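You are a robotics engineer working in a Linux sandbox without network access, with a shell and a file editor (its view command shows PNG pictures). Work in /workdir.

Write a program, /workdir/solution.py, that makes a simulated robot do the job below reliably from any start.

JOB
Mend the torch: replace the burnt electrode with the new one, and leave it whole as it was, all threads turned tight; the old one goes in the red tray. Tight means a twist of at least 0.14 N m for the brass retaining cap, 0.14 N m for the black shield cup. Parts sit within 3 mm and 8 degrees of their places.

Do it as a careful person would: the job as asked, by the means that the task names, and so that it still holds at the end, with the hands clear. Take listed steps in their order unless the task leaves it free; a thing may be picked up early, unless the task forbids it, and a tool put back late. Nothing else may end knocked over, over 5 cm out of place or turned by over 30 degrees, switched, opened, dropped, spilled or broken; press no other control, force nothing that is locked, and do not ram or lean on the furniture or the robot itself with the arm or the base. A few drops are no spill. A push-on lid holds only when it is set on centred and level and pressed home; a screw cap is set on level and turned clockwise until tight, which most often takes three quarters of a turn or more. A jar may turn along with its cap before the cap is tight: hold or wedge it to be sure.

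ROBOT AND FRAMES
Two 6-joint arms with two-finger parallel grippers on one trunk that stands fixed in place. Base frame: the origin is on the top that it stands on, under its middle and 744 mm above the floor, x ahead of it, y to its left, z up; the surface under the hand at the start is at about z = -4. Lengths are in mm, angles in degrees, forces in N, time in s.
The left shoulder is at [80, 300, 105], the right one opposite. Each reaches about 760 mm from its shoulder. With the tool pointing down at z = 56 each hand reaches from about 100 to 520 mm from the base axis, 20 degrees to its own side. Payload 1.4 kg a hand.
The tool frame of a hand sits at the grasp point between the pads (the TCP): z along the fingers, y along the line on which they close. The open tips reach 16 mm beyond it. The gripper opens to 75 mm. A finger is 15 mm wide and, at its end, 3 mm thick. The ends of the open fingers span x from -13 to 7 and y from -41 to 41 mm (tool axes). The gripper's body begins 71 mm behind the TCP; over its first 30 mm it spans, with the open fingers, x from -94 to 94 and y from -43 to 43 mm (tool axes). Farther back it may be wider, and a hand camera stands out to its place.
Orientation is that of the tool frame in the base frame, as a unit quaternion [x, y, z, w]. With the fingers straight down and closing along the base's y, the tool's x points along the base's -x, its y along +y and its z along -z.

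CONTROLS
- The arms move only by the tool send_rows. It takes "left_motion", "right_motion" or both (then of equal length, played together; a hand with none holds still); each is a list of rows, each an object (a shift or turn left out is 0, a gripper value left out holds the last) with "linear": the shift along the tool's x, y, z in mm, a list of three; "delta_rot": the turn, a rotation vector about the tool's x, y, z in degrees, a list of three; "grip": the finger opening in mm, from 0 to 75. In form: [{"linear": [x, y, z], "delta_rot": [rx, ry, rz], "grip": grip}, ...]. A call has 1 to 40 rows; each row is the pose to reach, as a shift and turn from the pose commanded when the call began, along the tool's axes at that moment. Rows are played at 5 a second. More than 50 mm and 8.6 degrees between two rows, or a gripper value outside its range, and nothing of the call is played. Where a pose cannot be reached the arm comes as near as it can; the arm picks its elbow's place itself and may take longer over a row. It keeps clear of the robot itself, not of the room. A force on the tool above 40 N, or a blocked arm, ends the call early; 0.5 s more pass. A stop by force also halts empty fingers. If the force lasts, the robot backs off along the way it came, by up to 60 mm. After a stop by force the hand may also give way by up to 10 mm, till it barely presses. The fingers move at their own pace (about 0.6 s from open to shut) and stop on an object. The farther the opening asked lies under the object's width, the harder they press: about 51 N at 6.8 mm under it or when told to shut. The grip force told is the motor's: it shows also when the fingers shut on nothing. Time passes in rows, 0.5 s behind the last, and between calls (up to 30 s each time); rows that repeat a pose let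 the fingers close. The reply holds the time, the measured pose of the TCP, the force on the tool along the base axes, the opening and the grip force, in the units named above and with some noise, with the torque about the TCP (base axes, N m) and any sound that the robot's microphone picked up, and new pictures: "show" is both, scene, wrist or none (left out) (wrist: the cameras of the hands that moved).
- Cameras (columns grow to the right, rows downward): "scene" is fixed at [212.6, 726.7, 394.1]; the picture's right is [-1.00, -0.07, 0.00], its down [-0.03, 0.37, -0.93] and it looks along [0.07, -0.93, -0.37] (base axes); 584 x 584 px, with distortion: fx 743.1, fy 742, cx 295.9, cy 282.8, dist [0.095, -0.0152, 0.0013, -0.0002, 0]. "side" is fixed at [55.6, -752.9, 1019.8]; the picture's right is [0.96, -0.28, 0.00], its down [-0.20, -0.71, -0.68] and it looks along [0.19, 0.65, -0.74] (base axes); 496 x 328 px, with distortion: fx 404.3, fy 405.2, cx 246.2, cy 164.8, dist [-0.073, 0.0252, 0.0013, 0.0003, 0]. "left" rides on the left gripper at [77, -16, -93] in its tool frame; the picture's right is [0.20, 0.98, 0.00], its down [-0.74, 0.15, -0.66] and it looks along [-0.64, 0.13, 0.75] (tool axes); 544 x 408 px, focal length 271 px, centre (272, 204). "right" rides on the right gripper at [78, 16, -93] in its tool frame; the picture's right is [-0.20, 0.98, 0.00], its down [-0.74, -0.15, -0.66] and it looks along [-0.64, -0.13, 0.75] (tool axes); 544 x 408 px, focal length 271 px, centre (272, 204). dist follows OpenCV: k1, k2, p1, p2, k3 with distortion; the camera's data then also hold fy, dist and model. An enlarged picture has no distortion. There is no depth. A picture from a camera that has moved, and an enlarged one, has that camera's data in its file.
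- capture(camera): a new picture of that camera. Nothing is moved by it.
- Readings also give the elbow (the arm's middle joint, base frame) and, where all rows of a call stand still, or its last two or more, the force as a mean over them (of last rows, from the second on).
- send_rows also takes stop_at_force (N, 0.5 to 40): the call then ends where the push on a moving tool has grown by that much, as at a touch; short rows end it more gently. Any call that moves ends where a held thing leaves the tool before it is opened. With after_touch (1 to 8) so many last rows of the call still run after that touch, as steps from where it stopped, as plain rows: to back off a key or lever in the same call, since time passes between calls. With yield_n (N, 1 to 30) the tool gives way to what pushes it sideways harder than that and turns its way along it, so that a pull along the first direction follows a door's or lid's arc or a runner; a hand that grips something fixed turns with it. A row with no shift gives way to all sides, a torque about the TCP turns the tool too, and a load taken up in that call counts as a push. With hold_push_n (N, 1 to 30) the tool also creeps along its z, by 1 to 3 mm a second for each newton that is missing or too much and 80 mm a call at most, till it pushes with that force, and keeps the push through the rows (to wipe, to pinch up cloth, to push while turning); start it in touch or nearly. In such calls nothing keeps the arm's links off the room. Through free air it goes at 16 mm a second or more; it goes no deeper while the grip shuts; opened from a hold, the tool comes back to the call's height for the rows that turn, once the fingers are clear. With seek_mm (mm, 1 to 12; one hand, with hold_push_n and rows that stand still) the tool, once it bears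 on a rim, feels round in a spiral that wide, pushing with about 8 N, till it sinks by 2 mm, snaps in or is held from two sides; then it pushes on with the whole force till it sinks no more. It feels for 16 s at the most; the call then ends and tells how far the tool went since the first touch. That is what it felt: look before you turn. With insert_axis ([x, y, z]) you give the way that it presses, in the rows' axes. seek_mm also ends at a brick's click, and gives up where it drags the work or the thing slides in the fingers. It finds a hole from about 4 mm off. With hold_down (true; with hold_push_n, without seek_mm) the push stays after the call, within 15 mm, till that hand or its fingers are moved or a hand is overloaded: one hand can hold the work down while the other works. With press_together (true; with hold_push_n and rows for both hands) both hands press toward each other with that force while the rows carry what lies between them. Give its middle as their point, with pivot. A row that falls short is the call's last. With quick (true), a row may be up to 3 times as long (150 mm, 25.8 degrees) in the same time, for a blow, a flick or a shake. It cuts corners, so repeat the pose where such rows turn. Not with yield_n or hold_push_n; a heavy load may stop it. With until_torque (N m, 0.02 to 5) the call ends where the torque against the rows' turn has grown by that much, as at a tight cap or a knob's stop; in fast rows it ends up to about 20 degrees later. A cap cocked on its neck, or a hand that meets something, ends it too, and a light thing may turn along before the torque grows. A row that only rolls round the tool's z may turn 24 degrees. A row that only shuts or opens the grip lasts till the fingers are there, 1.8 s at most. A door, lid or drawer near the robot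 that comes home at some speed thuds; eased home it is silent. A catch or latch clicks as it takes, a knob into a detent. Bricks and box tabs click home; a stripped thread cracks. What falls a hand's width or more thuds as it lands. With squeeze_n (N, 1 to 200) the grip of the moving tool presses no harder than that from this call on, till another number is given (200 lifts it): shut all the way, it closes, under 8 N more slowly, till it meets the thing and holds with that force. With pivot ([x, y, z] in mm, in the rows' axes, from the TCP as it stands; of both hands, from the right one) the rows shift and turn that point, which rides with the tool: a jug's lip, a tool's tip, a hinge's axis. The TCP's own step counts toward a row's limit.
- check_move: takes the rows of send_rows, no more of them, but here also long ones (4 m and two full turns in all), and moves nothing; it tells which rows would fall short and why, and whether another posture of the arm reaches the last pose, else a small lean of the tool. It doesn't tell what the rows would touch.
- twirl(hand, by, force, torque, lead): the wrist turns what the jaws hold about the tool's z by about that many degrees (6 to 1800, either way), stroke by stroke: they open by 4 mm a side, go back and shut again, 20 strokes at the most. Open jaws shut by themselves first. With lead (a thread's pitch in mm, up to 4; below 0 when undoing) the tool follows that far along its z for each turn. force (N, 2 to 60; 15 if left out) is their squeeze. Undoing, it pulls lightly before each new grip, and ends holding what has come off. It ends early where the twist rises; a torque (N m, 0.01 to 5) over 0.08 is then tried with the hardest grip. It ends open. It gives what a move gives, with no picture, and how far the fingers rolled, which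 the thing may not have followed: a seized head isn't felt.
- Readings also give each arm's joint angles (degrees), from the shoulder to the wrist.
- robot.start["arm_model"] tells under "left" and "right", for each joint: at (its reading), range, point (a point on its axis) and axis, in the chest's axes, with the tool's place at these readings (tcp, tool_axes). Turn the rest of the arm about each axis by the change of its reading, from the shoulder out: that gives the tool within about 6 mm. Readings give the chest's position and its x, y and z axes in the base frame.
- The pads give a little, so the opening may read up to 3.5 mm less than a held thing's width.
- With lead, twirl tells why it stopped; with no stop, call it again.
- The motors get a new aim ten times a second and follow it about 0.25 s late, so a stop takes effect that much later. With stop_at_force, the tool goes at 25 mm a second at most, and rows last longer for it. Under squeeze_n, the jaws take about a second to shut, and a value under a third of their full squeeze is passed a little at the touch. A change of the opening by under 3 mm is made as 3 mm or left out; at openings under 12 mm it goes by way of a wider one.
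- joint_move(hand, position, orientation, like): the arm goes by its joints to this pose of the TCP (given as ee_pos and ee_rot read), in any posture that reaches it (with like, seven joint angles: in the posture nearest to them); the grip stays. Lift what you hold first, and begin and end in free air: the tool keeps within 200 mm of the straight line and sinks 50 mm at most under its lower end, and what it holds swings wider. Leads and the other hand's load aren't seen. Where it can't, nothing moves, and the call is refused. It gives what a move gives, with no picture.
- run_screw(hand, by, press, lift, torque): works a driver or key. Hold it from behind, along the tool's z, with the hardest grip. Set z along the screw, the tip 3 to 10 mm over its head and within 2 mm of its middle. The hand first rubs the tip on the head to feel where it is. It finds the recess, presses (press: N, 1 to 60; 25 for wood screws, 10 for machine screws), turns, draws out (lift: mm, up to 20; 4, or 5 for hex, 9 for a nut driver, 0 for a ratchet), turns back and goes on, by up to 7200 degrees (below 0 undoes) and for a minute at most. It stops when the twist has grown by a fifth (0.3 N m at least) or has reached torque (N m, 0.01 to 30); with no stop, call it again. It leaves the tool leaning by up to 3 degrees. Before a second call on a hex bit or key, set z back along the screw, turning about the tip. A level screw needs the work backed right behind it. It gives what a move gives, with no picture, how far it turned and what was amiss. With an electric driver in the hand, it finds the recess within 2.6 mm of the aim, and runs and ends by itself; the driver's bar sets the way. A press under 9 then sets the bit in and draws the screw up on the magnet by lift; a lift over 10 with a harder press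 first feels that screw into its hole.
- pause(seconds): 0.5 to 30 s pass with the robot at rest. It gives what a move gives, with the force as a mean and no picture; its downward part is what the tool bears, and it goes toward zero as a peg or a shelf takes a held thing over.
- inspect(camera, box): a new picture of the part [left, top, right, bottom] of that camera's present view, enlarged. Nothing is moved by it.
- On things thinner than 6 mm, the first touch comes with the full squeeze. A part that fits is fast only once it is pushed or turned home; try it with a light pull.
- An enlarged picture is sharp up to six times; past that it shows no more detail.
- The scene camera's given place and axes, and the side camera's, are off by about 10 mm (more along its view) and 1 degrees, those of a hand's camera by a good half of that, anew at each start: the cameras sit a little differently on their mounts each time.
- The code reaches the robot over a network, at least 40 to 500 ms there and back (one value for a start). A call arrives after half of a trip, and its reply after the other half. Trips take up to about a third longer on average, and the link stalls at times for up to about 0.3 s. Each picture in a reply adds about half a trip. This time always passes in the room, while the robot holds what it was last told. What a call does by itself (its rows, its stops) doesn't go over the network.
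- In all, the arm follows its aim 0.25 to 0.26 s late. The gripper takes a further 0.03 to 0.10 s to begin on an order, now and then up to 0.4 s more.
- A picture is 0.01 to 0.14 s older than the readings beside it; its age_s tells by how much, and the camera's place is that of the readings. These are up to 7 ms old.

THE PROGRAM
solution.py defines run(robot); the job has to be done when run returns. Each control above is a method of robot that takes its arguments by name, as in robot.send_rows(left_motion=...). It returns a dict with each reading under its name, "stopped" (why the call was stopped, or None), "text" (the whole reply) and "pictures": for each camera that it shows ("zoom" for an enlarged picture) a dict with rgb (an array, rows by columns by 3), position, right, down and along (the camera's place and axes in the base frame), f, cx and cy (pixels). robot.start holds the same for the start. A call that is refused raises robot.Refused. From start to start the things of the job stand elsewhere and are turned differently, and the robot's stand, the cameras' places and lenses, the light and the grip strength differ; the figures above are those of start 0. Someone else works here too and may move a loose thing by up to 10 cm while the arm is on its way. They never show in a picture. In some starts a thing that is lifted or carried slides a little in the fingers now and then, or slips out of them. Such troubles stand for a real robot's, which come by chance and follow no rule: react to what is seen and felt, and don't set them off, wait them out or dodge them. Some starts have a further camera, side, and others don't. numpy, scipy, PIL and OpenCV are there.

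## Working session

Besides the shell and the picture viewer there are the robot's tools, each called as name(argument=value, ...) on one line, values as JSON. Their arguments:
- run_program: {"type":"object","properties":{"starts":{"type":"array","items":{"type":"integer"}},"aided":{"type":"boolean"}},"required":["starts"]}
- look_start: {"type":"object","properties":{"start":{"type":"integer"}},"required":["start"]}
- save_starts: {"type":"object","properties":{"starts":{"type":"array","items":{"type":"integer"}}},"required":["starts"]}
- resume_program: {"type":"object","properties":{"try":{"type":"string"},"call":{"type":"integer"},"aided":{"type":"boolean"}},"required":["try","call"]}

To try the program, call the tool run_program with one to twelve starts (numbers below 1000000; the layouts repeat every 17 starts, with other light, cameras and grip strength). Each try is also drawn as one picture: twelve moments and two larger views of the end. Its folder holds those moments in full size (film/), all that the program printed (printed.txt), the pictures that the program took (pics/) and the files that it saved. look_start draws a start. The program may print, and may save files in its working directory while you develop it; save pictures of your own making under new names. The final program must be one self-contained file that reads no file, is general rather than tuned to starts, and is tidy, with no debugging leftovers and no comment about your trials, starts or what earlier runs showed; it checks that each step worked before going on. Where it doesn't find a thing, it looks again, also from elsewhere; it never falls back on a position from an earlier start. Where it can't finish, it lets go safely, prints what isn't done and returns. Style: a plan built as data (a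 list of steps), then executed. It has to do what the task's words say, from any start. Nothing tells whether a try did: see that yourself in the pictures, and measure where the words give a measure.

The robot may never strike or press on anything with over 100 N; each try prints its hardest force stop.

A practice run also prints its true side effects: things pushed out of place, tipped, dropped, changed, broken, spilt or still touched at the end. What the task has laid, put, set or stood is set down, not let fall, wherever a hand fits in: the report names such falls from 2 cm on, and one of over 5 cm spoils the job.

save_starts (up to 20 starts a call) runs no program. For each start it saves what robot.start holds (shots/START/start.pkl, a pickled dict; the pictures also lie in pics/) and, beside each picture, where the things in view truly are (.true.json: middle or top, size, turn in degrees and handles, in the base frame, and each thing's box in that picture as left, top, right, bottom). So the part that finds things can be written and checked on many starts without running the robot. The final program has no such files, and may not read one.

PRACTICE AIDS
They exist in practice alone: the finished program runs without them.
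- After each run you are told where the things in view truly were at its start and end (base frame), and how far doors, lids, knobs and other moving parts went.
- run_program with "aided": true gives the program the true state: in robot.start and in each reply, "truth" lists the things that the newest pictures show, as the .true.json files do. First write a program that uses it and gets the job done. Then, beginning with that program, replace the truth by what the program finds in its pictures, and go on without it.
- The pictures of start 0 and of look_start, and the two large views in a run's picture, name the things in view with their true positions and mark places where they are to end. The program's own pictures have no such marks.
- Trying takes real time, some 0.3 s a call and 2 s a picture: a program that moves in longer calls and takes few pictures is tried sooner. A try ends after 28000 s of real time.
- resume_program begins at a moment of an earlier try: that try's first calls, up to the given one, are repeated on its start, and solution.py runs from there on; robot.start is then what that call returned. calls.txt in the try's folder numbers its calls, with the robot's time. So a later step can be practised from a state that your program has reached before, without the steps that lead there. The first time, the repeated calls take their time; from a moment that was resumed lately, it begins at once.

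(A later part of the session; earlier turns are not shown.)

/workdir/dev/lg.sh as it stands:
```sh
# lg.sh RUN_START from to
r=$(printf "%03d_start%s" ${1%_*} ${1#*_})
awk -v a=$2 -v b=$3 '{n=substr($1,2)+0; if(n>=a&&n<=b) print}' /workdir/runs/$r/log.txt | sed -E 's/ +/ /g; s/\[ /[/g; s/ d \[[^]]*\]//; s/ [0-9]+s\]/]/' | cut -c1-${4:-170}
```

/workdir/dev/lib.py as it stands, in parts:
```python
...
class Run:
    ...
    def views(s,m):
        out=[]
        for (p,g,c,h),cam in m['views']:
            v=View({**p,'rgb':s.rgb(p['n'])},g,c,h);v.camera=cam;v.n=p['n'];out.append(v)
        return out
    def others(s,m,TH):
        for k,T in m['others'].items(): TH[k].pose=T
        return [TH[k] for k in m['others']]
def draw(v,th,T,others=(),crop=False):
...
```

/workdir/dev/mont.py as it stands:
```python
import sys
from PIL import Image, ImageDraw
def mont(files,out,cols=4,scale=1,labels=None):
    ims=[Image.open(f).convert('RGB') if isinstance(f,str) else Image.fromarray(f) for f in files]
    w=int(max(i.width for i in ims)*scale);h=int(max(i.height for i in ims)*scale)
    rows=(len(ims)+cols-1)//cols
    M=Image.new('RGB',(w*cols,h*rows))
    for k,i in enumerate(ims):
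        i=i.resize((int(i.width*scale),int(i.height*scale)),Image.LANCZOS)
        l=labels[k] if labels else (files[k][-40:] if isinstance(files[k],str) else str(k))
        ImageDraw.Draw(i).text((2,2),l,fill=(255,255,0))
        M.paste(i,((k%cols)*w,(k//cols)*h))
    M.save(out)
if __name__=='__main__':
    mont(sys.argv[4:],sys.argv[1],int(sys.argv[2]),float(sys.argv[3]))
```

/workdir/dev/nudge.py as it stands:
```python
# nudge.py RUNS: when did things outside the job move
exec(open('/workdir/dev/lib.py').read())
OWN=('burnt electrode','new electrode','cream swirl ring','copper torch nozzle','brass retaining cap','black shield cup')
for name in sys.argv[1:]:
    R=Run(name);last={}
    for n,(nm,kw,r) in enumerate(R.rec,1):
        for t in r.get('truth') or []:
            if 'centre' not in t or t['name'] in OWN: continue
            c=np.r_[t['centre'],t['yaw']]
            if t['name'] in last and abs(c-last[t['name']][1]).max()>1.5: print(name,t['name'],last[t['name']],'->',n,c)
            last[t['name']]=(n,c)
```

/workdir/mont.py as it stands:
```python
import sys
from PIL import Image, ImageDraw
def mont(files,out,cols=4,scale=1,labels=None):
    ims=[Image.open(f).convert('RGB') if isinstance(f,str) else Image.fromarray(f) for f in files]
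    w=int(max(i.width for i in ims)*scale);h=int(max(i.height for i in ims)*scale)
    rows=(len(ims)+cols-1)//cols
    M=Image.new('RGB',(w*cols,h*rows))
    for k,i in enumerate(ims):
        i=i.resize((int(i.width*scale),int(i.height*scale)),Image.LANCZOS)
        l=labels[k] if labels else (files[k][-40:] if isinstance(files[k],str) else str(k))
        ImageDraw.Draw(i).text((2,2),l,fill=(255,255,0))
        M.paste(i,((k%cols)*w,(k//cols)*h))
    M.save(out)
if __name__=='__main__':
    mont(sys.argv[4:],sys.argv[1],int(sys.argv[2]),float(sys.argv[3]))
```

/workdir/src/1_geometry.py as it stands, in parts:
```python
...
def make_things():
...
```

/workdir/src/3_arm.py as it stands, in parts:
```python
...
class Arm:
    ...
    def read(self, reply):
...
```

run_program(starts=[17,18,19,22], aided=true)

```text
start 17: the program ran to its end; ended at 845 s after 347 calls; force stops 0; side effects: none; picture: runs/018_start17/film.png
truly, at the start (base frame, mm): new electrode middle [409.0, 85.0, 15.0], turned -2.0 degrees; black shield cup middle [338.0, 55.0, 92.0], turned -79.0 degrees; red tray top [308.0, 202.0, -1.0], turned -79.0 degrees; blue inlet guide middle [326.0, 392.0, 13.0], turned -168.0 degrees; red tray middle [308.0, 202.0, 7.0], turned -79.0 degrees; brass outlet guide middle [266.0, 384.0, 13.0], turned 12.0 degrees; torch leaflet middle [556.0, 120.0, 128.0], turned -74.0 degrees; yellow axle cap middle [172.0, 398.0, 3.0], turned 101.0 degrees; red pivot cap middle [160.0, 457.0, 3.0], turned 101.0 degrees; feed drive leaflet middle [499.0, 638.0, 128.0], turned -79.0 degrees; pressure roller middle [147.0, 521.0, 1.0], turned -79.0 degrees; black roll knob middle [133.0, 589.0, 7.0], turned 101.0 degrees
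truly, at the end (base frame, mm): new electrode middle [184.0, -96.0, 2.0], turned -148.0 degrees; copper torch nozzle middle [165.0, 55.0, 8.0], turned -112.0 degrees; black shield cup middle [190.0, -11.0, 29.0], turned 25.0 degrees; burnt electrode middle [309.0, 201.0, 19.0], turned -38.0 degrees; red tray top [308.0, 202.0, -1.0], turned -79.0 degrees; brass outlet guide middle [266.0, 384.0, 13.0], turned 12.0 degrees; blue inlet guide middle [326.0, 392.0, 13.0], turned -168.0 degrees; yellow axle cap middle [172.0, 398.0, 3.0], turned 101.0 degrees; red pivot cap middle [160.0, 457.0, 3.0], turned 101.0 degrees; red tray middle [308.0, 202.0, 7.0], turned -79.0 degrees; pressure roller middle [147.0, 521.0, 1.0], turned -79.0 degrees; black roll knob middle [133.0, 589.0, 7.0], turned 101.0 degrees; square-bored drive roll middle [118.0, 663.0, 1.0], turned -79.0 degrees; feed drive leaflet middle [499.0, 638.0, 128.0], turned -79.0 degrees; torch leaflet middle [556.0, 120.0, 128.0], turned -74.0 degrees
[312] While trying to put the new electrode in: the new electrode has slipped out of the fingers
[343] While trying to put the new electrode in: the new electrode cannot be gripped where it is
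[345] While trying to put the new electrode in: the new electrode cannot be gripped where it is
[345] While trying to put the new electrode in: the new electrode cannot be gripped where it is
[345] While trying to put the new electrode in: the new electrode cannot be gripped where it is
[347] Not done: put the new electrode in; put the swirl ring on; put the nozzle on; screw the retaining cap on; scre

start 18: the program ran to its end; ended at 1617 s after 778 calls; force stops 0; side effects: none; picture: runs/018_start18/film.png
truly, at the start (base frame, mm): new electrode middle [290.0, -190.0, 15.0], turned -6.0 degrees; black shield cup middle [347.0, -43.0, 92.0], turned -89.0 degrees; red tray top [344.0, 107.0, -1.0], turned -89.0 degrees; blue inlet guide middle [395.0, 292.0, 13.0], turned -179.0 degrees; brass outlet guide middle [334.0, 294.0, 13.0], turned 1.0 degrees; yellow axle cap middle [244.0, 325.0, 3.0], turned 91.0 degrees; red pivot cap middle [242.0, 385.0, 3.0], turned 91.0 degrees; red tray middle [344.0, 107.0, 7.0], turned -89.0 degrees; pressure roller middle [241.0, 450.0, 1.0], turned -89.0 degrees; torch leaflet middle [589.0, -94.0, 128.0], turned -83.0 degrees; feed drive leaflet middle [609.0, 503.0, 128.0], turned -89.0 degrees; black roll knob middle [239.0, 520.0, 7.0], turned 91.0 degrees; square-bored drive roll middle [238.0, 595.0, 1.0], turned -89.0 degrees; pressure arm middle [319.0, 689.0, 15.0], turned 1.0 degrees
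truly, at the end (base frame, mm): new electrode middle [347.0, -43.0, 87.0], turned 62.0 degrees; black shield cup middle [347.0, -43.0, 92.0], turned -67.0 degrees; burnt electrode middle [344.0, 108.0, 19.0], turned -52.0 degrees; red tray top [344.0, 107.0, -1.0], turned -89.0 degrees; yellow axle cap middle [244.0, 325.0, 3.0], turned 91.0 degrees; brass outlet guide middle [334.0, 294.0, 13.0], turned 1.0 degrees; red pivot cap middle [242.0, 385.0, 3.0], turned 91.0 degrees; blue inlet guide middle [395.0, 292.0, 13.0], turned -179.0 degrees; pressure roller middle [241.0, 450.0, 1.0], turned -89.0 degrees; red tray middle [344.0, 107.0, 7.0], turned -89.0 degrees; black roll knob middle [239.0, 520.0, 7.0], turned 91.0 degrees; square-bored drive roll middle [238.0, 595.0, 1.0], turned -89.0 degrees
[314] While trying to put the new electrode in: the new electrode has slipped out of the fingers
[333] While trying to put the new electrode in: the new electrode has slipped out of the fingers
[388] While trying to put the swirl ring on: the swirl ring has slipped out of the fingers
[447] While trying to put the nozzle on: the nozzle has slipped out of the fingers
[525] While trying to screw the retaining cap on: the retaining cap has slipped out of the fingers
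[647] While trying to screw the shield cup on: the shield cup has slipped out of the fingers
[778] The torch is mended.

start 19: the program ran to its end; ended at 1620 s after 1035 calls; force stops 0; side effects: none; picture: runs/018_start19/film.png
truly, at the start (base frame, mm): new electrode middle [141.0, -178.0, 14.0], turned 21.0 degrees; black shield cup middle [261.0, -30.0, 90.0], turned -102.0 degrees; red tray top [292.0, 116.0, -2.0], turned -102.0 degrees; blue inlet guide middle [384.0, 284.0, 12.0], turned 168.0 degrees; brass outlet guide middle [326.0, 300.0, 12.0], turned -12.0 degrees; yellow axle cap middle [245.0, 351.0, 2.0], turned 78.0 degrees; red pivot cap middle [257.0, 410.0, 2.0], turned 78.0 degrees; red tray middle [292.0, 116.0, 6.0], turned -102.0 degrees; pressure roller middle [271.0, 474.0, 0.0], turned -102.0 degrees; feed drive leaflet middle [641.0, 441.0, 126.0], turned -102.0 degrees; black roll knob middle [285.0, 542.0, 6.0], turned 78.0 degrees; torch leaflet middle [517.0, -2.0, 126.0], turned -104.0 degrees; square-bored drive roll middle [301.0, 615.0, 0.0], turned -102.0 degrees; pressure arm middle [401.0, 689.0, 13.0], turned -12.0 degrees
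truly, at the end (base frame, mm): new electrode middle [261.0, -30.0, 86.0], turned -93.0 degrees; cream swirl ring middle [261.0, -30.0, 86.0], turned 98.0 degrees; copper torch nozzle middle [177.0, 72.0, 6.0], turned -131.0 degrees; brass retaining cap middle [187.0, 152.0, 13.0], turned -19.0 degrees; black shield cup middle [164.0, -6.0, 28.0], turned 32.0 degrees; burnt electrode middle [292.0, 116.0, 18.0], turned -77.0 degrees; red tray top [292.0, 116.0, -2.0], turned -102.0 degrees; yellow axle cap middle [245.0, 351.0, 2.0], turned 78.0 degrees; brass outlet guide middle [326.0, 300.0, 12.0], turned -12.0 degrees; red pivot cap middle [257.0, 410.0, 2.0], turned 78.0 degrees; blue inlet guide middle [384.0, 284.0, 12.0], turned 168.0 degrees; pressure roller middle [271.0, 474.0, 0.0], turned -102.0 degrees; red tray middle [292.0, 116.0, 6.0], turned -102.0 degrees; black roll knob middle [285.0, 542.0, 6.0], turned 78.0 degrees; square-bored drive roll middle [301.0, 615.0, 0.0], turned -102.0 degrees; torch leaflet middle [519.0, -2.0, 126.0], turned -104.0 degrees
[399] While trying to put the swirl ring on: the swirl ring has slipped out of the fingers
[461] While trying to put the nozzle on: the nozzle has slipped out of the fingers
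[536] While trying to screw the retaining cap on: the retaining cap has slipped out of the fingers
[656] While trying to screw the retaining cap on: the retaining cap does not go onto its seat
[775] While trying to screw the retaining cap on: the retaining cap does not go onto its seat
[889] While trying to screw the retaining cap on: the retaining cap does not go onto its seat
[1015] While trying to screw the retaining cap on: the retaining cap does not go onto its seat
[1035] Not done: screw the retaining cap on; screw the shield cup on; see that the burnt electrode is in the tray

start 22: the program ran to its end; ended at 740 s after 346 calls; force stops 0; side effects: torch electrode is still touched; picture: runs/018_start22/film.png
truly, at the start (base frame, mm): new electrode middle [280.0, -43.0, 15.0], turned -109.0 degrees; black shield cup middle [226.0, 40.0, 92.0], turned -89.0 degrees; red tray top [223.0, 190.0, -1.0], turned -89.0 degrees; blue inlet guide middle [274.0, 374.0, 13.0], turned -179.0 degrees; brass outlet guide middle [214.0, 376.0, 13.0], turned 1.0 degrees; red tray middle [223.0, 190.0, 7.0], turned -89.0 degrees; yellow axle cap middle [123.0, 407.0, 3.0], turned 91.0 degrees; torch leaflet middle [465.0, 74.0, 128.0], turned -81.0 degrees; red pivot cap middle [121.0, 467.0, 3.0], turned 91.0 degrees; pressure roller middle [120.0, 532.0, 1.0], turned -89.0 degrees; feed drive leaflet middle [488.0, 586.0, 128.0], turned -89.0 degrees
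truly, at the end (base frame, mm): new electrode middle [236.0, -299.0, 212.0], turned -177.0 degrees; cream swirl ring middle [317.0, -107.0, 3.0], turned -116.0 degrees; copper torch nozzle middle [312.0, 103.0, 8.0], turned -89.0 degrees; brass retaining cap middle [150.0, -63.0, 15.0], turned 35.0 degrees; black shield cup middle [129.0, 29.0, 29.0], turned 5.0 degrees; burnt electrode middle [221.0, 189.0, 19.0], turned -6.0 degrees; red tray top [223.0, 190.0, -1.0], turned -89.0 degrees; brass outlet guide middle [214.0, 376.0, 13.0], turned 1.0 degrees; blue inlet guide middle [274.0, 374.0, 13.0], turned -179.0 degrees; yellow axle cap middle [123.0, 407.0, 3.0], turned 91.0 degrees; red pivot cap middle [121.0, 467.0, 3.0], turned 91.0 degrees; red tray middle [223.0, 190.0, 7.0], turned -89.0 degrees; pressure roller middle [120.0, 532.0, 1.0], turned -89.0 degrees; feed drive leaflet middle [488.0, 586.0, 128.0], turned -89.0 degrees; torch leaflet middle [465.0, 74.0, 128.0], turned -81.0 degrees
[345] While trying to put the new electrode in: the new electrode cannot be brought to its place
[345] While trying to put the new electrode in: the new electrode cannot be brought to its place
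[345] While trying to put down what the hands hold: the new electrode cannot be brought to its place
[345] While trying to put down what the hands hold: the new electrode cannot be brought to its place
[345] While trying to put down what the hands hold: the new electrode cannot be brought to its place
[345] While trying to put down what the hands hold: the new electrode cannot be brought to its place
[345] While trying to put down what the hands hold: the new electrode cannot be brought to its place
[346] Not done: put the new electrode in; put the swirl ring on; put the nozzle on; screw the retaining cap on; scre
```

```bash
cd /workdir && sh dev/lg.sh 18_17 305 345 150 | grep -v STEP; echo; sh dev/lg.sh 18_22 300 345 150| grep -v STEP | head -30; echo; sh dev/lg.sh 18_18 310 385 150 | grep -v -E "STEP|move"
```

```text
[306] measure new electrode [306] q 0.98 at [72. 26.7 19.2] lean 0.54 TRUE@306 [71.6 28.7 19. ] tilt 0
[306] measure new electrode [304, 306] q 0.92 at [71.5 26.9 19.5] lean 0.67 TRUE@306 [71.6 28.7 19. ] tilt 0
[307] move 1 calls, miss [0. 0.2 -0.2 -0. 0.1 0.5]
[308] shut left new electrode 12.20 F [-1.4 0.6 2. ]
[309] INJECT drop new electrode over table
[312] !! While trying to put the new electrode in: the new electrode has slipped out of the fingers
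[317] measure new electrode [316, 317] q 0.11 at [-1.1 0.4 93.8] lean 3.29 TRUE@317 [75.6 30.6 6. ] tilt 90
[317] measure new electrode [316, 317] q 0.22 at [-0.5 0.7 104.3] lean 5.24 TRUE@317 [75.6 30.6 6. ] tilt 90
[317] measure new electrode [316, 317] q 0.15 at [-1.9 -2.8 92.8] lean 23.09 TRUE@317 [75.6 30.6 6. ] tilt 90
[317] measure new electrode [316, 317] q 0.20 at [-2. -0.6 105.6] lean 11.45 TRUE@317 [75.6 30.6 6. ] tilt 90
[317] measure new electrode [316, 317] q 0.14 at [1.4 0.9 94.8] lean 17.71 TRUE@317 [75.6 30.6 6. ] tilt 90
[317] measure new electrode [316, 317] q 0.23 at [-0.8 1.8 105.9] lean 9.14 TRUE@317 [75.6 30.6 6. ] tilt 90
[317] measure new electrode [316, 317] q 0.11 at [-0.7 1.6 93.6] lean 13.74 TRUE@317 [75.6 30.6 6. ] tilt 90
[317] measure new electrode [316, 317] q 0.16 at [-1.5 0.9 103.8] lean 18.99 TRUE@317 [75.6 30.6 6. ] tilt 90
[317] measure new electrode [316, 317] q 0.15 at [-1.7 1. 93. ] lean 10.12 TRUE@317 [75.6 30.6 6. ] tilt 90
[317] measure new electrode [316, 317] q 0.13 at [-0.2 0.9 99.4] lean 6.52 TRUE@317 [75.6 30.6 6. ] tilt 90
[317] measure new electrode [316, 317] q 0.14 at [-2.1 1.5 90.2] lean 16.04 TRUE@317 [75.6 30.6 6. ] tilt 90
[317] measure new electrode [316, 317] q 0.13 at [1.7 0.2 100.6] lean 14.25 TRUE@317 [75.6 30.6 6. ] tilt 90
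[323] examine new electrode [75.1 29.7 6.2] True [77. 29.4 4.8] lean 85.86 TRUE@323 [75.6 30.6 6. ] tilt 90
[323] grasp new electrode cost 43.83 left q [20.2 28.1 96.9 47.5 49.2 -85.6] pitch 40.00
[323] grasp new electrode cost 31.26 left q [29.8 30.4 89. 58.6 98.8 103. ] pitch 10.00
[323] grasp new electrode cost 31.26 left q [29.8 30.4 89. 58.6 98.8 103. ] pitch 10.00
[325] measure new electrode [325] q 0.89 at [77.1 33.5 2.5] lean 93.42 TRUE@325 [75.6 30.6 6. ] tilt 90
[327] measure new electrode [327] q 0.93 at [77.4 30.3 7.1] lean 91.81 TRUE@327 [75.6 30.6 6. ] tilt 90
[327] measure new electrode [325, 327] q 0.80 at [77.4 33.6 2.6] lean 88.04 TRUE@327 [75.6 30.6 6. ] tilt 90
[328] move 1 calls, miss [0.1 -0. 0.1 0.5 0.1 0.5]
[329] shut left new electrode 12.20 F [-3.5 1.7 0. ]
[332] carried to [-171.7 -136.1 6.2] q [74.4 35.3 62.8 68.8 90.5 15.5]
[333] measure new electrode [333] q 0.98 at [-161.3 -152.5 82.9] lean 91.59 TRUE@333 [-162.9 -153. 86. ] tilt 92
[340] lower -> -3.99 F [0.2 0.1 0.6] side [0. -0.]
[343] measure new electrode [343] q 0.86 at [-154.3 -149.1 0.5] lean 92.78 TRUE@343 [-156.8 -148.1 6. ] tilt 90
[343] grasp new electrode cost inf
[343] !! While trying to put the new electrode in: the new electrode cannot be gripped where it is
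[345] grasp new electrode cost inf
[345] grasp new electrode cost inf
[345] grasp new electrode cost inf
[345] !! While trying to put the new electrode in: the new electrode cannot be gripped where it is
[345] grasp new electrode cost inf
[345] grasp new electrode cost inf
[345] grasp new electrode cost inf
[345] !! While trying to put the new electrode in: the new electrode cannot be gripped where it is
[345] grasp new electrode cost inf
[345] grasp new electrode cost inf
[345] grasp new electrode cost inf
[345] !! While trying to put the new electrode in: the new electrode cannot be gripped where it is

[304] lower -> 0.09 F [-1.7 1.6 6.7] side [-0.5 -0. ]
[308] measure burnt electrode [308] q 0.90 at [-1.4 149.7 22.9] lean 0.09 TRUE@308 [-3.5 149. 23. ] tilt 0
[308] grasp new electrode cost 4.85 right q [48.8 8. 117.3 33.6 83.3 -14. ] pitch 20.00
[308] grasp new electrode cost 4.85 right q [48.8 8. 117.3 33.6 83.3 -14. ] pitch 20.00
[311] measure new electrode [311] q 0.96 at [51. -82.2 19. ] lean 0.10 TRUE@311 [53.2 -83.5 19. ] tilt 0
[314] measure new electrode [314] q 0.97 at [52.1 -81.6 18.6] lean 0.21 TRUE@314 [53.2 -83.5 19. ] tilt 0
[314] measure new electrode [311, 314] q 0.94 at [51.1 -82.5 19.3] lean 0.44 TRUE@314 [53.2 -83.5 19. ] tilt 0
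[317] move 3 calls, miss [-0.3 0. 0.3 -0.3 0.1 -0. ]
[318] shut right new electrode 12.10 F [0. 1. 0.]
[319] INJECT drop new electrode over table
[322] !! While trying to put the new electrode in: the new electrode has slipped out of the fingers
[328] measure new electrode [327, 328] q 0.26 at [-1.4 -1.2 94.8] lean 2.78 TRUE@328 [54.3 -67.5 6. ] tilt 90
[328] measure new electrode [327, 328] q 0.27 at [-1.8 -1. 99.1] lean 5.77 TRUE@328 [54.3 -67.5 6. ] tilt 90
[328] measure new electrode [327, 328] q 0.25 at [-1.5 -0.6 93.3] lean 15.91 TRUE@328 [54.3 -67.5 6. ] tilt 90
[328] measure new electrode [327, 328] q 0.26 at [-1.9 -0.6 99.6] lean 11.65 TRUE@328 [54.3 -67.5 6. ] tilt 90
[328] measure new electrode [327, 328] q 0.26 at [-0.5 2.4 95.8] lean 23.57 TRUE@328 [54.3 -67.5 6. ] tilt 90
[328] measure new electrode [327, 328] q 0.23 at [0. -1.5 101.8] lean 23.24 TRUE@328 [54.3 -67.5 6. ] tilt 90
[328] measure new electrode [327, 328] q 0.25 at [-1.9 0.6 96.4] lean 15.62 TRUE@328 [54.3 -67.5 6. ] tilt 90
[328] measure new electrode [327, 328] q 0.32 at [-1.7 -0.5 97.8] lean 24.17 TRUE@328 [54.3 -67.5 6. ] tilt 90
[328] measure new electrode [327, 328] q 0.22 at [-1.6 -1.3 94. ] lean 11.68 TRUE@328 [54.3 -67.5 6. ] tilt 90
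[328] measure new electrode [327, 328] q 0.24 at [-1.7 -0.3 100. ] lean 13.48 TRUE@328 [54.3 -67.5 6. ] tilt 90
[328] measure new electrode [327, 328] q 0.25 at [-1.4 -0.3 93. ] lean 10.12 TRUE@328 [54.3 -67.5 6. ] tilt 90
[328] measure new electrode [327, 328] q 0.18 at [0.7 -1.3 99.5] lean 17.10 TRUE@328 [54.3 -67.5 6. ] tilt 90
[335] examine new electrode [52.8 -66.7 6.2] True [53. -66.6 5.6] lean 90.87 TRUE@335 [54.3 -67.5 6. ] tilt 90
[335] grasp new electrode cost 55.92 left q [53. 22. 103.2 38.9 76.4 -34.2] pitch 20.00
[335] grasp new electrode cost 18.43 right q [53. 20.6 103.6 46. 82.4 -36.8] pitch 10.00
[335] grasp new electrode cost 18.43 right q [53. 20.6 103.6 46. 82.4 -36.8] pitch 10.00
[337] measure new electrode [337] q 0.93 at [53.1 -63. 2.8] lean 96.25 TRUE@337 [54.3 -67.5 6. ] tilt 90
[339] measure new electrode [339] q 0.88 at [52.6 -66.4 6. ] lean 90.15 TRUE@339 [54.3 -67.5 6. ] tilt 90
[339] measure new electrode [337, 339] q 0.91 at [52.7 -66.4 6. ] lean 90.27 TRUE@339 [54.3 -67.5 6. ] tilt 90

[311] shut right new electrode 12.10 F [0.4 0. 0.6]
[312] INJECT drop new electrode over table
[314] !! While trying to put the new electrode in: the new electrode has slipped out of the fingers
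[319] measure new electrode [318, 319] q 0.12 at [-0.3 0.1 92.2] lean 1.85 TRUE@319 [-57. -168.8 6. ] tilt 90
[319] measure new electrode [318, 319] q 0.12 at [-0.2 -0.2 99.8] lean 1.79 TRUE@319 [-57. -168.8 6. ] tilt 90
[319] measure new electrode [318, 319] q 0.12 at [-0.4 0.7 92.4] lean 14.56 TRUE@319 [-57. -168.8 6. ] tilt 90
[319] measure new electrode [318, 319] q 0.12 at [-0.2 0.4 99.6] lean 11.90 TRUE@319 [-57. -168.8 6. ] tilt 90
[319] measure new electrode [318, 319] q 0.11 at [-1.2 0.7 92.3] lean 15.37 TRUE@319 [-57. -168.8 6. ] tilt 90
[319] measure new electrode [318, 319] q 0.14 at [-2.1 -1.5 100.2] lean 12.98 TRUE@319 [-57. -168.8 6. ] tilt 90
[319] measure new electrode [318, 319] q 0.09 at [0.6 1. 92.3] lean 14.29 TRUE@319 [-57. -168.8 6. ] tilt 90
[319] measure new electrode [318, 319] q 0.14 at [-1.7 -0.4 100.7] lean 12.38 TRUE@319 [-57. -168.8 6. ] tilt 90
[319] measure new electrode [318, 319] q 0.09 at [-1. 1.6 92.6] lean 15.41 TRUE@319 [-57. -168.8 6. ] tilt 90
[319] measure new electrode [318, 319] q 0.16 at [-4.7 -0.1 105.8] lean 11.87 TRUE@319 [-57. -168.8 6. ] tilt 90
[319] measure new electrode [318, 319] q 0.10 at [-1.9 0.6 92. ] lean 14.12 TRUE@319 [-57. -168.8 6. ] tilt 90
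[319] measure new electrode [318, 319] q 0.08 at [1.7 1.4 101.5] lean 12.11 TRUE@319 [-57. -168.8 6. ] tilt 90
[325] examine new electrode [-56.3 -168.7 6.2] True [-58.4 -168.5 6.9] lean 88.37 TRUE@325 [-57. -168.8 6. ] tilt 90
[325] grasp new electrode cost 8.02 right q [16. -33.1 158.6 16.3 73.7 -26.9] pitch 40.00
[325] grasp new electrode cost 8.02 right q [16. -33.1 158.6 16.3 73.7 -26.9] pitch 40.00
[327] measure new electrode [327] q 0.94 at [-57.1 -166. 4.7] lean 85.53 TRUE@327 [-57. -168.8 6. ] tilt 90
[329] measure new electrode [329] q 0.94 at [-60.4 -169.7 5.9] lean 89.37 TRUE@329 [-57. -168.8 6. ] tilt 90
[329] measure new electrode [327, 329] q 0.91 at [-58.5 -167.6 5.1] lean 89.10 TRUE@329 [-57. -168.8 6. ] tilt 90
[331] shut right new electrode 12.00 F [-2.2 0.5 -0.4]
[332] ROBOT stopped in row 15 (right hand): the held thing left the tool; the commanded pose is now the measured one ['stopped in row 15 (right hand):
[333] !! While trying to put the new electrode in: the new electrode has slipped out of the fingers
[338] measure new electrode [337, 338] q 0.13 at [0.1 0.2 92.3] lean 1.07 TRUE@338 [-45.8 -170.8 6. ] tilt 90
[338] measure new electrode [337, 338] q 0.12 at [-0.5 -0.2 99.7] lean 0.86 TRUE@338 [-45.8 -170.8 6. ] tilt 90
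[338] measure new electrode [337, 338] q 0.13 at [-2.5 -0.6 93. ] lean 13.60 TRUE@338 [-45.8 -170.8 6. ] tilt 90
[338] measure new electrode [337, 338] q 0.14 at [-1.6 1.8 100.2] lean 15.99 TRUE@338 [-45.8 -170.8 6. ] tilt 90
[338] measure new electrode [337, 338] q 0.09 at [-0.8 0.5 92.1] lean 13.93 TRUE@338 [-45.8 -170.8 6. ] tilt 90
[338] measure new electrode [337, 338] q 0.15 at [3.2 -0.8 102.3] lean 15.20 TRUE@338 [-45.8 -170.8 6. ] tilt 90
[338] measure new electrode [337, 338] q 0.09 at [-0.5 1.2 91.5] lean 14.64 TRUE@338 [-45.8 -170.8 6. ] tilt 90
[338] measure new electrode [337, 338] q 0.13 at [-1.1 -0.3 100.8] lean 13.35 TRUE@338 [-45.8 -170.8 6. ] tilt 90
[338] measure new electrode [337, 338] q 0.11 at [-2.6 2.5 94.8] lean 17.16 TRUE@338 [-45.8 -170.8 6. ] tilt 90
[338] measure new electrode [337, 338] q 0.11 at [0.7 -1.3 102. ] lean 17.44 TRUE@338 [-45.8 -170.8 6. ] tilt 90
[338] measure new electrode [337, 338] q 0.11 at [-2.3 -0.2 93.3] lean 15.42 TRUE@338 [-45.8 -170.8 6. ] tilt 90
[338] measure new electrode [337, 338] q 0.09 at [1.2 1.2 101.6] lean 13.26 TRUE@338 [-45.8 -170.8 6. ] tilt 90
[344] examine new electrode [-46.2 -170.4 6.2] True [-46.4 -169.7 4.9] lean 88.82 TRUE@344 [-45.8 -170.8 6. ] tilt 90
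[344] grasp new electrode cost 9.29 right q [19.9 -21.4 149.1 22. 81.6 -22.1] pitch 30.00
[344] grasp new electrode cost 9.29 right q [19.9 -21.4 149.1 22. 81.6 -22.1] pitch 30.00
[346] measure new electrode [346] q 0.90 at [-47.5 -169.8 6.2] lean 88.45 TRUE@346 [-45.8 -170.8 6. ] tilt 90
[349] measure new electrode [349] q 0.91 at [-47.5 -171.6 5.9] lean 89.41 TRUE@349 [-45.8 -170.8 6. ] tilt 90
[349] measure new electrode [346, 349] q 0.65 at [-50.5 -172.3 10.5] lean 85.42 TRUE@349 [-45.8 -170.8 6. ] tilt 90
[353] shut right new electrode 11.80 F [1. -1.2 0. ]
[355] carried to [-0.2 0. 72. ] q [71.1 12. 104.2 55.5 150.3 -100. ]
[357] measure new electrode [356, 357] q 0.96 at [0.3 -0.6 172.3] lean 0.63 TRUE@357 [1.1 -0.9 172. ] tilt 1
[361] measure new electrode [360, 361] q 0.94 at [0.2 0.3 113.2] lean 0.73 TRUE@361 [0. 0. 113.] tilt 1
[373] lower -> -0.15 F [-0.7 -0.3 0.9] side [1. -0.1]
[375] measure new electrode [374, 375] q 0.92 at [0.1 0.7 92. ] lean 0.73 TRUE@375 [-0.1 1. 91. ] tilt 1
[379] measure new electrode [378, 379] q 0.93 at [0.2 0.2 91.8] lean 0.57 TRUE@379 [-0.1 1. 91. ] tilt 0
[379] grasp swirl ring cost 3.92 right q [72.3 9.8 117.8 29.3 91.2 -4.4] pitch 20.00
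[379] grasp swirl ring cost 3.92 right q [72.3 9.8 117.8 29.3 91.2 -4.4] pitch 20.00
[381] measure swirl ring [381] q 0.95 at [-178.1 46.7 6.1] lean 0.16 TRUE@381 [-179.9 46. 7. ] tilt 0
[383] measure swirl ring [383] q 0.95 at [-178.2 45.9 6.2] lean 0.20 TRUE@383 [-179.9 46. 7. ] tilt 0
[383] measure swirl ring [381, 383] q 0.93 at [-177.9 47.1 5.4] lean 0.32 TRUE@383 [-179.9 46. 7. ] tilt 0
[385] shut right swirl ring 19.70 F [-0.8 0. 0.2]
```

```bash
cd /workdir && sh dev/lg.sh 18_19 455 600 150 | grep -v -E "STEP|move"; sh dev/lg.sh 18_19 600 1040 150 | grep -E "grasp|carried|!!"; sh dev/lg.sh 18_18 385 800 150 | grep -E "grasp|exam|!!"; python3 dev/nudge.py 18_17 18_18 18_19 18_22
```

```text
[458] shut right nozzle 20.50 F [-0.7 1. 0.1]
[459] INJECT drop nozzle over table
[461] !! While trying to put the nozzle on: the nozzle has slipped out of the fingers
[466] measure nozzle [465, 466] q 0.30 at [1.1 5.5 108.6] lean 6.74 TRUE@445 [65.8 -100.8 12. ] tilt 0
[466] measure nozzle [465, 466] q 0.30 at [-5.1 0.3 111.1] lean 4.63 TRUE@445 [65.8 -100.8 12. ] tilt 0
[466] measure nozzle [465, 466] q 0.50 at [-1.4 -2.4 103.3] lean 7.41 TRUE@445 [65.8 -100.8 12. ] tilt 0
[466] measure nozzle [465, 466] q 0.07 at [-2.3 0. 120.7] lean 14.50 TRUE@445 [65.8 -100.8 12. ] tilt 0
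[466] measure nozzle [465, 466] q 0.19 at [6.4 -2.5 109.3] lean 14.57 TRUE@445 [65.8 -100.8 12. ] tilt 0
[466] measure nozzle [465, 466] q 0.09 at [-0.6 0.5 123.6] lean 18.24 TRUE@445 [65.8 -100.8 12. ] tilt 0
[466] measure nozzle [465, 466] q 0.16 at [3.3 8.3 111.1] lean 16.22 TRUE@445 [65.8 -100.8 12. ] tilt 0
[466] measure nozzle [465, 466] q 0.28 at [-4.2 3. 111.5] lean 21.25 TRUE@445 [65.8 -100.8 12. ] tilt 0
[466] measure nozzle [465, 466] q 0.53 at [-0.6 -1.4 100.5] lean 9.06 TRUE@445 [65.8 -100.8 12. ] tilt 0
[466] measure nozzle [465, 466] q 0.33 at [-5.3 3. 111.1] lean 17.58 TRUE@445 [65.8 -100.8 12. ] tilt 0
[466] measure nozzle [465, 466] q 0.37 at [-3.9 -4.7 105.5] lean 5.05 TRUE@445 [65.8 -100.8 12. ] tilt 0
[466] measure nozzle [465, 466] q 0.35 at [-5.8 0.5 110.7] lean 15.72 TRUE@445 [65.8 -100.8 12. ] tilt 0
[472] examine nozzle [104.8 -80.1 12.4] True [109.1 -78.2 5.7] lean 111.32 TRUE@445 [65.8 -100.8 12. ] tilt 0
[472] grasp nozzle cost inf
[472] grasp nozzle cost 39.23 right q [29.9 19.3 108. 38.2 90.9 4.2] pitch 20.00
[472] grasp nozzle cost 39.23 right q [29.9 19.3 108. 38.2 90.9 4.2] pitch 20.00
[474] measure nozzle [474] q 0.91 at [106.4 -79.5 10.9] lean 112.14 TRUE@445 [65.8 -100.8 12. ] tilt 0
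[476] measure nozzle [476] q 0.95 at [105.8 -79.5 8.7] lean 113.58 TRUE@445 [65.8 -100.8 12. ] tilt 0
[476] measure nozzle [474, 476] q 0.84 at [109. -78.7 6.4] lean 109.65 TRUE@445 [65.8 -100.8 12. ] tilt 0
[479] shut right nozzle 20.50 F [0.3 -0.2 1. ]
[481] carried to [43.1 -183. 10.8] q [3.7 0.6 115.5 67.7 51.3 -84.8]
[482] measure nozzle [482] q 0.98 at [41. -172.7 85.4] lean 89.49 TRUE@445 [65.8 -100.8 12. ] tilt 0
[489] lower -> -0.25 F [1.6 -1. 3.5] side [1.9 0.7]
[492] measure nozzle [492] q 0.92 at [44.6 -164.8 12.3] lean 99.81 TRUE@445 [65.8 -100.8 12. ] tilt 0
[492] grasp nozzle cost 10.88 right q [36.9 24.2 107. 66.2 105.9 -52.2] pitch 20.00
[494] measure nozzle [494] q 0.83 at [44. -166.5 9.8] lean 110.90 TRUE@445 [65.8 -100.8 12. ] tilt 0
[496] measure nozzle [496] q 0.86 at [43.8 -165.4 9.3] lean 111.71 TRUE@445 [65.8 -100.8 12. ] tilt 0
[496] measure nozzle [494, 496] q 0.69 at [43.7 -166.4 11.9] lean 111.87 TRUE@445 [65.8 -100.8 12. ] tilt 0
[500] shut right nozzle 20.50 F [0.8 0. -0.4]
[502] carried to [-0.2 -0. 100. ] q [66.9 -35. 147.4 -17.8 126.7 1.1]
[504] measure torch [504] q 0.00 at [0. 0. 42.] lean 0.00 
[504] measure nozzle [503] q 0.00 at [-1.1 0.1 252.5] lean 0.51 TRUE@445 [65.8 -100.8 12. ] tilt 0
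[504] measure nozzle [503] q 0.00 at [-1.1 0.1 245.5] lean 0.51 TRUE@445 [65.8 -100.8 12. ] tilt 0
[504] measure nozzle [503] q 0.00 at [-1.1 0.1 238.5] lean 0.51 TRUE@445 [65.8 -100.8 12. ] tilt 0
[507] measure torch [507] q 0.61 at [-0.5 2.4 40.8] lean 0.06 
[507] measure nozzle [506, 507] q 0.99 at [2.1 -0.7 134.7] lean 0.59 TRUE@445 [65.8 -100.8 12. ] tilt 0
[520] lower -> 0.26 F [0.7 0.2 -0.8] side [0.7 1. ]
[522] measure nozzle [521, 522] q 0.94 at [-0.3 1.6 112.6] lean 1.78 TRUE@522 [0. 1. 112.] tilt 2
[526] measure torch [526] q 0.00 at [0. 0. 42.] lean 0.00 
[526] measure nozzle [525] q 1.00 at [-0. 1.3 112.3] lean 0.49 TRUE@526 [0. 0. 112.] tilt 0
[526] grasp retaining cap cost 1.61 left q [66.1 -10.2 137.2 29. 90.9 0.7] pitch 20.00
[526] grasp retaining cap cost 1.61 left q [66.1 -10.2 137.2 29. 90.9 0.7] pitch 20.00
[529] measure retaining cap [529] q 0.91 at [-83.2 107.3 18.6] lean 0.16 TRUE@529 [-83.8 107. 19. ] tilt 0
[531] measure retaining cap [531] q 0.92 at [-82.6 107.4 17.8] lean 0.20 TRUE@531 [-83.8 107. 19. ] tilt 0
[531] measure retaining cap [529, 531] q 0.85 at [-82.6 106.8 17.5] lean 0.20 TRUE@531 [-83.8 107. 19. ] tilt 0
[533] shut left retaining cap 33.00 F [0.4 0.3 0.5]
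[534] INJECT drop retaining cap over table
[536] !! While trying to screw the retaining cap on: the retaining cap has slipped out of the fingers
[542] measure retaining cap [541, 542] q 0.06 at [-1.3 0.6 94.2] lean 1.83 TRUE@540 [-72.8 194.8 19. ] tilt 180
[542] measure retaining cap [541, 542] q 0.00 at [1.1 -0.7 108.3] lean 3.78 TRUE@540 [-72.8 194.8 19. ] tilt 180
[542] measure retaining cap [541, 542] q 0.17 at [0. -1.8 120.9] lean 6.63 TRUE@540 [-72.8 194.8 19. ] tilt 180
[542] measure retaining cap [541, 542] q 0.09 at [-0.5 -1.6 129.4] lean 0.68 TRUE@540 [-72.8 194.8 19. ] tilt 180
[542] measure retaining cap [541, 542] q 0.07 at [0.6 -0.5 137.9] lean 1.41 TRUE@540 [-72.8 194.8 19. ] tilt 180
[542] measure retaining cap [541, 542] q 0.16 at [3.5 -1.2 95.4] lean 17.73 TRUE@540 [-72.8 194.8 19. ] tilt 180
[542] measure retaining cap [541, 542] q 0.02 at [-0.6 0.4 108. ] lean 14.81 TRUE@540 [-72.8 194.8 19. ] tilt 180
[542] measure retaining cap [541, 542] q 0.14 at [0.9 2.7 120. ] lean 16.41 TRUE@540 [-72.8 194.8 19. ] tilt 180
[542] measure retaining cap [541, 542] q 0.10 at [-1.8 1.2 127.9] lean 15.44 TRUE@540 [-72.8 194.8 19. ] tilt 180
[542] measure retaining cap [541, 542] q 0.08 at [-1.1 0.7 139. ] lean 12.64 TRUE@540 [-72.8 194.8 19. ] tilt 180
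[542] measure retaining cap [541, 542] q 0.24 at [2.9 -0.7 94.8] lean 23.86 TRUE@540 [-72.8 194.8 19. ] tilt 180
[542] measure retaining cap [541, 542] q 0.14 at [-5. -0.2 107.5] lean 7.52 TRUE@540 [-72.8 194.8 19. ] tilt 180
[542] measure retaining cap [541, 542] q 0.24 at [-2.7 2.5 122.6] lean 13.45 TRUE@540 [-72.8 194.8 19. ] tilt 180
[542] measure retaining cap [541, 542] q 0.18 at [-0. -1.8 129. ] lean 21.78 TRUE@540 [-72.8 194.8 19. ] tilt 180
[542] measure retaining cap [541, 542] q 0.10 at [0.5 1.7 138.9] lean 14.56 TRUE@540 [-72.8 194.8 19. ] tilt 180
[542] measure retaining cap [541, 542] q 0.10 at [0.1 -0.7 97.5] lean 16.69 TRUE@540 [-72.8 194.8 19. ] tilt 180
[542] measure retaining cap [541, 542] q 0.10 at [-4.9 -2.7 107.3] lean 11.34 TRUE@540 [-72.8 194.8 19. ] tilt 180
[542] measure retaining cap [541, 542] q 0.17 at [-1.1 -2.7 120.6] lean 13.70 TRUE@540 [-72.8 194.8 19. ] tilt 180
[542] measure retaining cap [541, 542] q 0.10 at [-0.3 -3. 130.1] lean 13.61 TRUE@540 [-72.8 194.8 19. ] tilt 180
[542] measure retaining cap [541, 542] q 0.09 at [0.7 -0.8 136. ] lean 15.29 TRUE@540 [-72.8 194.8 19. ] tilt 180
[542] measure retaining cap [541, 542] q 0.11 at [-0.6 5.3 96.9] lean 19.93 TRUE@540 [-72.8 194.8 19. ] tilt 180
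[542] measure retaining cap [541, 542] q 0.11 at [3.7 1.5 110.7] lean 16.34 TRUE@540 [-72.8 194.8 19. ] tilt 180
[542] measure retaining cap [541, 542] q 0.23 at [-1.2 3.6 124. ] lean 21.01 TRUE@540 [-72.8 194.8 19. ] tilt 180
[542] measure retaining cap [541, 542] q 0.17 at [-0. 3.5 124. ] lean 17.33 TRUE@540 [-72.8 194.8 19. ] tilt 180
[542] measure retaining cap [541, 542] q 0.13 at [-4.1 -0.2 138.6] lean 16.92 TRUE@540 [-72.8 194.8 19. ] tilt 180
[542] measure retaining cap [541, 542] q 0.13 at [-3.1 -1.2 96.5] lean 19.49 TRUE@540 [-72.8 194.8 19. ] tilt 180
[542] measure retaining cap [541, 542] q 0.08 at [2.6 -0.9 109.5] lean 17.51 TRUE@540 [-72.8 194.8 19. ] tilt 180
[542] measure retaining cap [541, 542] q 0.21 at [-0.4 0.9 122.2] lean 18.87 TRUE@540 [-72.8 194.8 19. ] tilt 180
[542] measure retaining cap [541, 542] q 0.14 at [-3.2 -0.4 128.8] lean 25.38 TRUE@540 [-72.8 194.8 19. ] tilt 180
[542] measure retaining cap [541, 542] q 0.09 at [-1.9 -1.6 137. ] lean 14.95 TRUE@540 [-72.8 194.8 19. ] tilt 180
[549] examine retaining cap [-72.1 194.2 19.1] True [-71.8 194.9 23.7] lean 0.91 TRUE@549 [-72.8 194.8 19. ] tilt 180
[549] grasp retaining cap cost 3.14 left q [46.8 -25.2 145.5 43. 75.9 -47.4] pitch 20.00
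[549] grasp retaining cap cost 3.14 left q [46.8 -25.2 145.5 43. 75.9 -47.4] pitch 20.00
[551] measure retaining cap [551] q 0.97 at [-71.6 195.3 23.4] lean 0.71 TRUE@551 [-72.8 194.8 19. ] tilt 180
[553] measure retaining cap [553] q 0.78 at [-71.4 191.9 19.3] lean 0.82 TRUE@553 [-72.8 194.8 19. ] tilt 180
[553] measure retaining cap [551, 553] q 0.86 at [-71.5 193. 20.6] lean 1.13 TRUE@553 [-72.8 194.8 19. ] tilt 180
[557] shut left retaining cap 33.00 F [0.6 0.6 1.2]
[559] carried to [-0.2 -0. 78.7] q [60.6 14.3 78.3 62.4 91.1 0.5]
[561] measure retaining cap [560, 561] q 0.72 at [1.3 -0. 164. ] lean 3.92 TRUE@561 [1. 1. 162.] tilt 179
[561] measure retaining cap [560, 561] q 0.70 at [1.2 0. 164.1] lean 3.93 TRUE@561 [1. 1. 162.] tilt 179
[561] measure retaining cap [560, 561] q 0.53 at [4.4 -4. 159.7] lean 5.47 TRUE@561 [1. 1. 162.] tilt 179
[561] measure retaining cap [560, 561] q 0.25 at [0.5 0.8 147. ] lean 0.82 TRUE@561 [1. 1. 162.] tilt 179
[564] measure retaining cap [563, 564] q 0.72 at [0.1 0.9 151.9] lean 1.99 TRUE@564 [-1. 2. 150.] tilt 176
[564] measure retaining cap [563, 564] q 0.72 at [-0.8 1.3 152.4] lean 2.90 TRUE@564 [-1. 2. 150.] tilt 176
[564] measure retaining cap [563, 564] q 0.59 at [2.1 -0.9 149.9] lean 2.47 TRUE@564 [-1. 2. 150.] tilt 176
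[564] measure retaining cap [563, 564] q 0.23 at [-0.7 2.1 130.3] lean 2.58 TRUE@564 [-1. 2. 150.] tilt 176
[575] lower -> 32.14 F [-1.9 2.5 1.4] side [-0.1 -0.4]
[577] measure retaining cap [576, 577] q 0.80 at [-1.2 -0.6 131.6] lean 2.47 TRUE@577 [-2. 1. 129.] tilt 175
[577] measure retaining cap [576, 577] q 0.78 at [-1.5 -0.5 131.7] lean 2.31 TRUE@577 [-2. 1. 129.] tilt 175
[577] measure retaining cap [576, 577] q 0.42 at [-0.9 -0. 120.5] lean 11.00 TRUE@577 [-2. 1. 129.] tilt 175
[577] measure retaining cap [576, 577] q 0.36 at [-1.3 0.3 120.1] lean 12.83 TRUE@577 [-2. 1. 129.] tilt 175
[586] lower -> 33.98 F [-0.5 2.3 0.1] side [0.2 -0.8]
[588] measure retaining cap [587, 588] q 0.79 at [0.4 -0.4 131.5] lean 3.54 TRUE@588 [0. 1. 129.] tilt 175
[588] measure retaining cap [587, 588] q 0.80 at [0.5 -0.2 131.5] lean 3.64 TRUE@588 [0. 1. 129.] tilt 175
[588] measure retaining cap [587, 588] q 0.37 at [-0.1 0. 118.4] lean 2.86 TRUE@588 [0. 1. 129.] tilt 175
[588] measure retaining cap [587, 588] q 0.36 at [0.4 -0.2 109.8] lean 5.18 TRUE@588 [0. 1. 129.] tilt 175
[596] lower -> 36.09 F [-1. 1.6 1.1] side [0.8 -1. ]
[598] measure retaining cap [597, 598] q 0.74 at [0.6 -0.9 133.7] lean 1.53 TRUE@598 [-1. -1. 131.] tilt 171
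[598] measure retaining cap [597, 598] q 0.75 at [0.5 -0.9 133.8] lean 1.00 TRUE@598 [-1. -1. 131.] tilt 171
[598] measure retaining cap [597, 598] q 0.49 at [0. -2. 122.5] lean 3.20 TRUE@598 [-1. -1. 131.] tilt 171
[598] measure retaining cap [597, 598] q 0.49 at [0. -2. 122.5] lean 3.12 TRUE@598 [-1. -1. 131.] tilt 171
[656] !! While trying to screw the retaining cap on: the retaining cap does not go onto its seat
[658] carried to [-81.9 109.5 0. ] q [60.4 -36.2 142.8 28.9 78.4 -21.1]
[670] grasp retaining cap cost 1.91 left q [64.9 -10.1 136.9 30.1 85.4 -14.6] pitch 20.00
[670] grasp retaining cap cost 1.91 left q [64.9 -10.1 136.9 30.1 85.4 -14.6] pitch 20.00
[680] carried to [-0.2 -0. 78.7] q [60.2 14.9 77.3 63.4 90.4 0. ]
[775] !! While trying to screw the retaining cap on: the retaining cap does not go onto its seat
[777] carried to [-81.9 109.5 0. ] q [62.5 -36.6 142.6 29.4 80.1 -20. ]
[788] grasp retaining cap cost 1.85 left q [64.1 -10.2 137. 30.1 85.4 -14.6] pitch 20.00
[788] grasp retaining cap cost 1.85 left q [64.1 -10.2 137. 30.1 85.4 -14.6] pitch 20.00
[798] carried to [-0.2 -0. 78.7] q [60.5 15. 77.5 63. 90.8 0.2]
[889] !! While trying to screw the retaining cap on: the retaining cap does not go onto its seat
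[891] carried to [-81.9 109.5 0. ] q [66.3 -33.8 140.6 30.7 86.4 -19.4]
[902] grasp retaining cap cost 1.91 left q [65.1 -9.8 133.9 32.7 85.4 -14.6] pitch 20.00
[902] grasp retaining cap cost 1.91 left q [65.1 -9.8 133.9 32.7 85.4 -14.6] pitch 20.00
[912] carried to [-0.2 -0. 78.7] q [60.6 16. 75.9 64.4 90.7 0. ]
[1015] !! While trying to screw the retaining cap on: the retaining cap does not go onto its seat
[1017] carried to [-81.9 109.5 0. ] q [66.4 -32.1 139.6 31.3 86.4 -19. ]
[1019] carried to [-71.9 179.5 0. ] q [44.6 -44.2 142.6 46.9 68.8 -45.2]
[1035] !! Not done: screw the retaining cap on; screw the shield cup on; see that the burnt electrode is in the tray
[388] !! While trying to put the swirl ring on: the swirl ring has slipped out of the fingers
[400] examine swirl ring [-164.1 77.4 10.5] True [-163.8 76.6 8.5] lean 89.82 TRUE@400 [-165.5 75.4 10. ] tilt 90
[400] grasp swirl ring cost 13.65 left q [52.9 2.6 127.1 43.5 59.3 -76.4] pitch 30.00
[400] grasp swirl ring cost 13.65 left q [52.9 2.6 127.1 43.5 59.3 -76.4] pitch 30.00
[437] grasp nozzle cost 2.81 right q [68.9 -5.3 133.9 28.5 91.1 -4.5] pitch 20.00
[437] grasp nozzle cost 2.81 right q [68.9 -5.3 133.9 28.5 91.1 -4.5] pitch 20.00
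[447] !! While trying to put the nozzle on: the nozzle has slipped out of the fingers
[459] examine nozzle [-232.7 20.7 12.4] True [-231.1 21. 7. ] lean 117.57 TRUE@459 [-232.7 19.1 8. ] tilt 119
[459] grasp nozzle cost inf
[459] grasp nozzle cost 13.78 left q [73.4 26.6 98.1 62.1 83.7 31.1] pitch 10.00
[459] grasp nozzle cost 13.78 left q [73.4 26.6 98.1 62.1 83.7 31.1] pitch 10.00
[479] grasp nozzle cost 23.44 right q [74.4 -14.9 148.2 5.4 103.6 11.1] pitch 40.00
[513] grasp retaining cap cost 2.30 right q [62.1 15. 110. 32.6 96.6 10.5] pitch 20.00
[513] grasp retaining cap cost 2.30 right q [62.1 15. 110. 32.6 96.6 10.5] pitch 20.00
[525] !! While trying to screw the retaining cap on: the retaining cap has slipped out of the fingers
[537] examine retaining cap [-99.3 50. 19.1] True [-99.3 50.1 19. ] lean 0.32 TRUE@537 [-99.9 50.2 19. ] tilt 0
[537] grasp retaining cap cost 2.60 right q [62.2 16.4 107.9 35.4 101.6 25.5] pitch 20.00
[537] grasp retaining cap cost 2.60 right q [62.2 16.4 107.9 35.4 101.6 25.5] pitch 20.00
[635] grasp shield cup cost 0.85 right q [52.5 -2.5 128. 32. 91.2 -4.6] pitch 20.00
[635] grasp shield cup cost 0.85 right q [52.5 -2.5 128. 32. 91.2 -4.6] pitch 20.00
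[647] !! While trying to screw the shield cup on: the shield cup has slipped out of the fingers
[658] examine shield cup [-125.3 4.5 23.7] True [-124.8 7.8 22.3] lean 89.16 TRUE@658 [-126.2 7.6 23. ] tilt 90
[658] grasp shield cup cost 6.44 left q [61.8 0.3 133.1 5.2 82.9 -3.7] pitch 40.00
[658] grasp shield cup cost 6.44 left q [61.8 0.3 133.1 5.2 82.9 -3.7] pitch 40.00
[769] examine red tray [-19.6 146.1 12.1] True [-16.5 148.3 12. ] lean 0.10 TRUE@769 [-16.5 149.1 11. ] tilt 0
[775] examine burnt electrode [-12. 147.3 19.9] True [-15.1 148.3 23. ] lean 0.27 TRUE@775 [-16.6 150.1 23. ] tilt 0
[778] !! The torch is mended.
18_19 torch leaflet (445, array([ 517.,   -2.,  126., -104.])) -> 515 [ 519.   -2.  126. -104.]
```

```bash
cd /workdir && cat > /tmp/m.py <<'E'
exec(open('/workdir/dev/lib.py').read())
TH=make_things();ims=[];lab=[]
for name,ns in(('18_19',(549,551,472)),('18_18',(537,459)),('17_21',range(420,440))):
    R=Run(name)
    for m in R.meas:
        if m['n'] in ns and (m['guess'] is None or m['n']==551):
            for v in R.views(m): ims.append(draw(v,TH[m['thing']],m['T'],R.others(m,TH),1));lab.append('%s %d'%(name,v.n))
mont(ims,'/workdir/v/a.png',6,.85,lab)
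E
python3 /tmp/m.py
```

```text
(no output)
```

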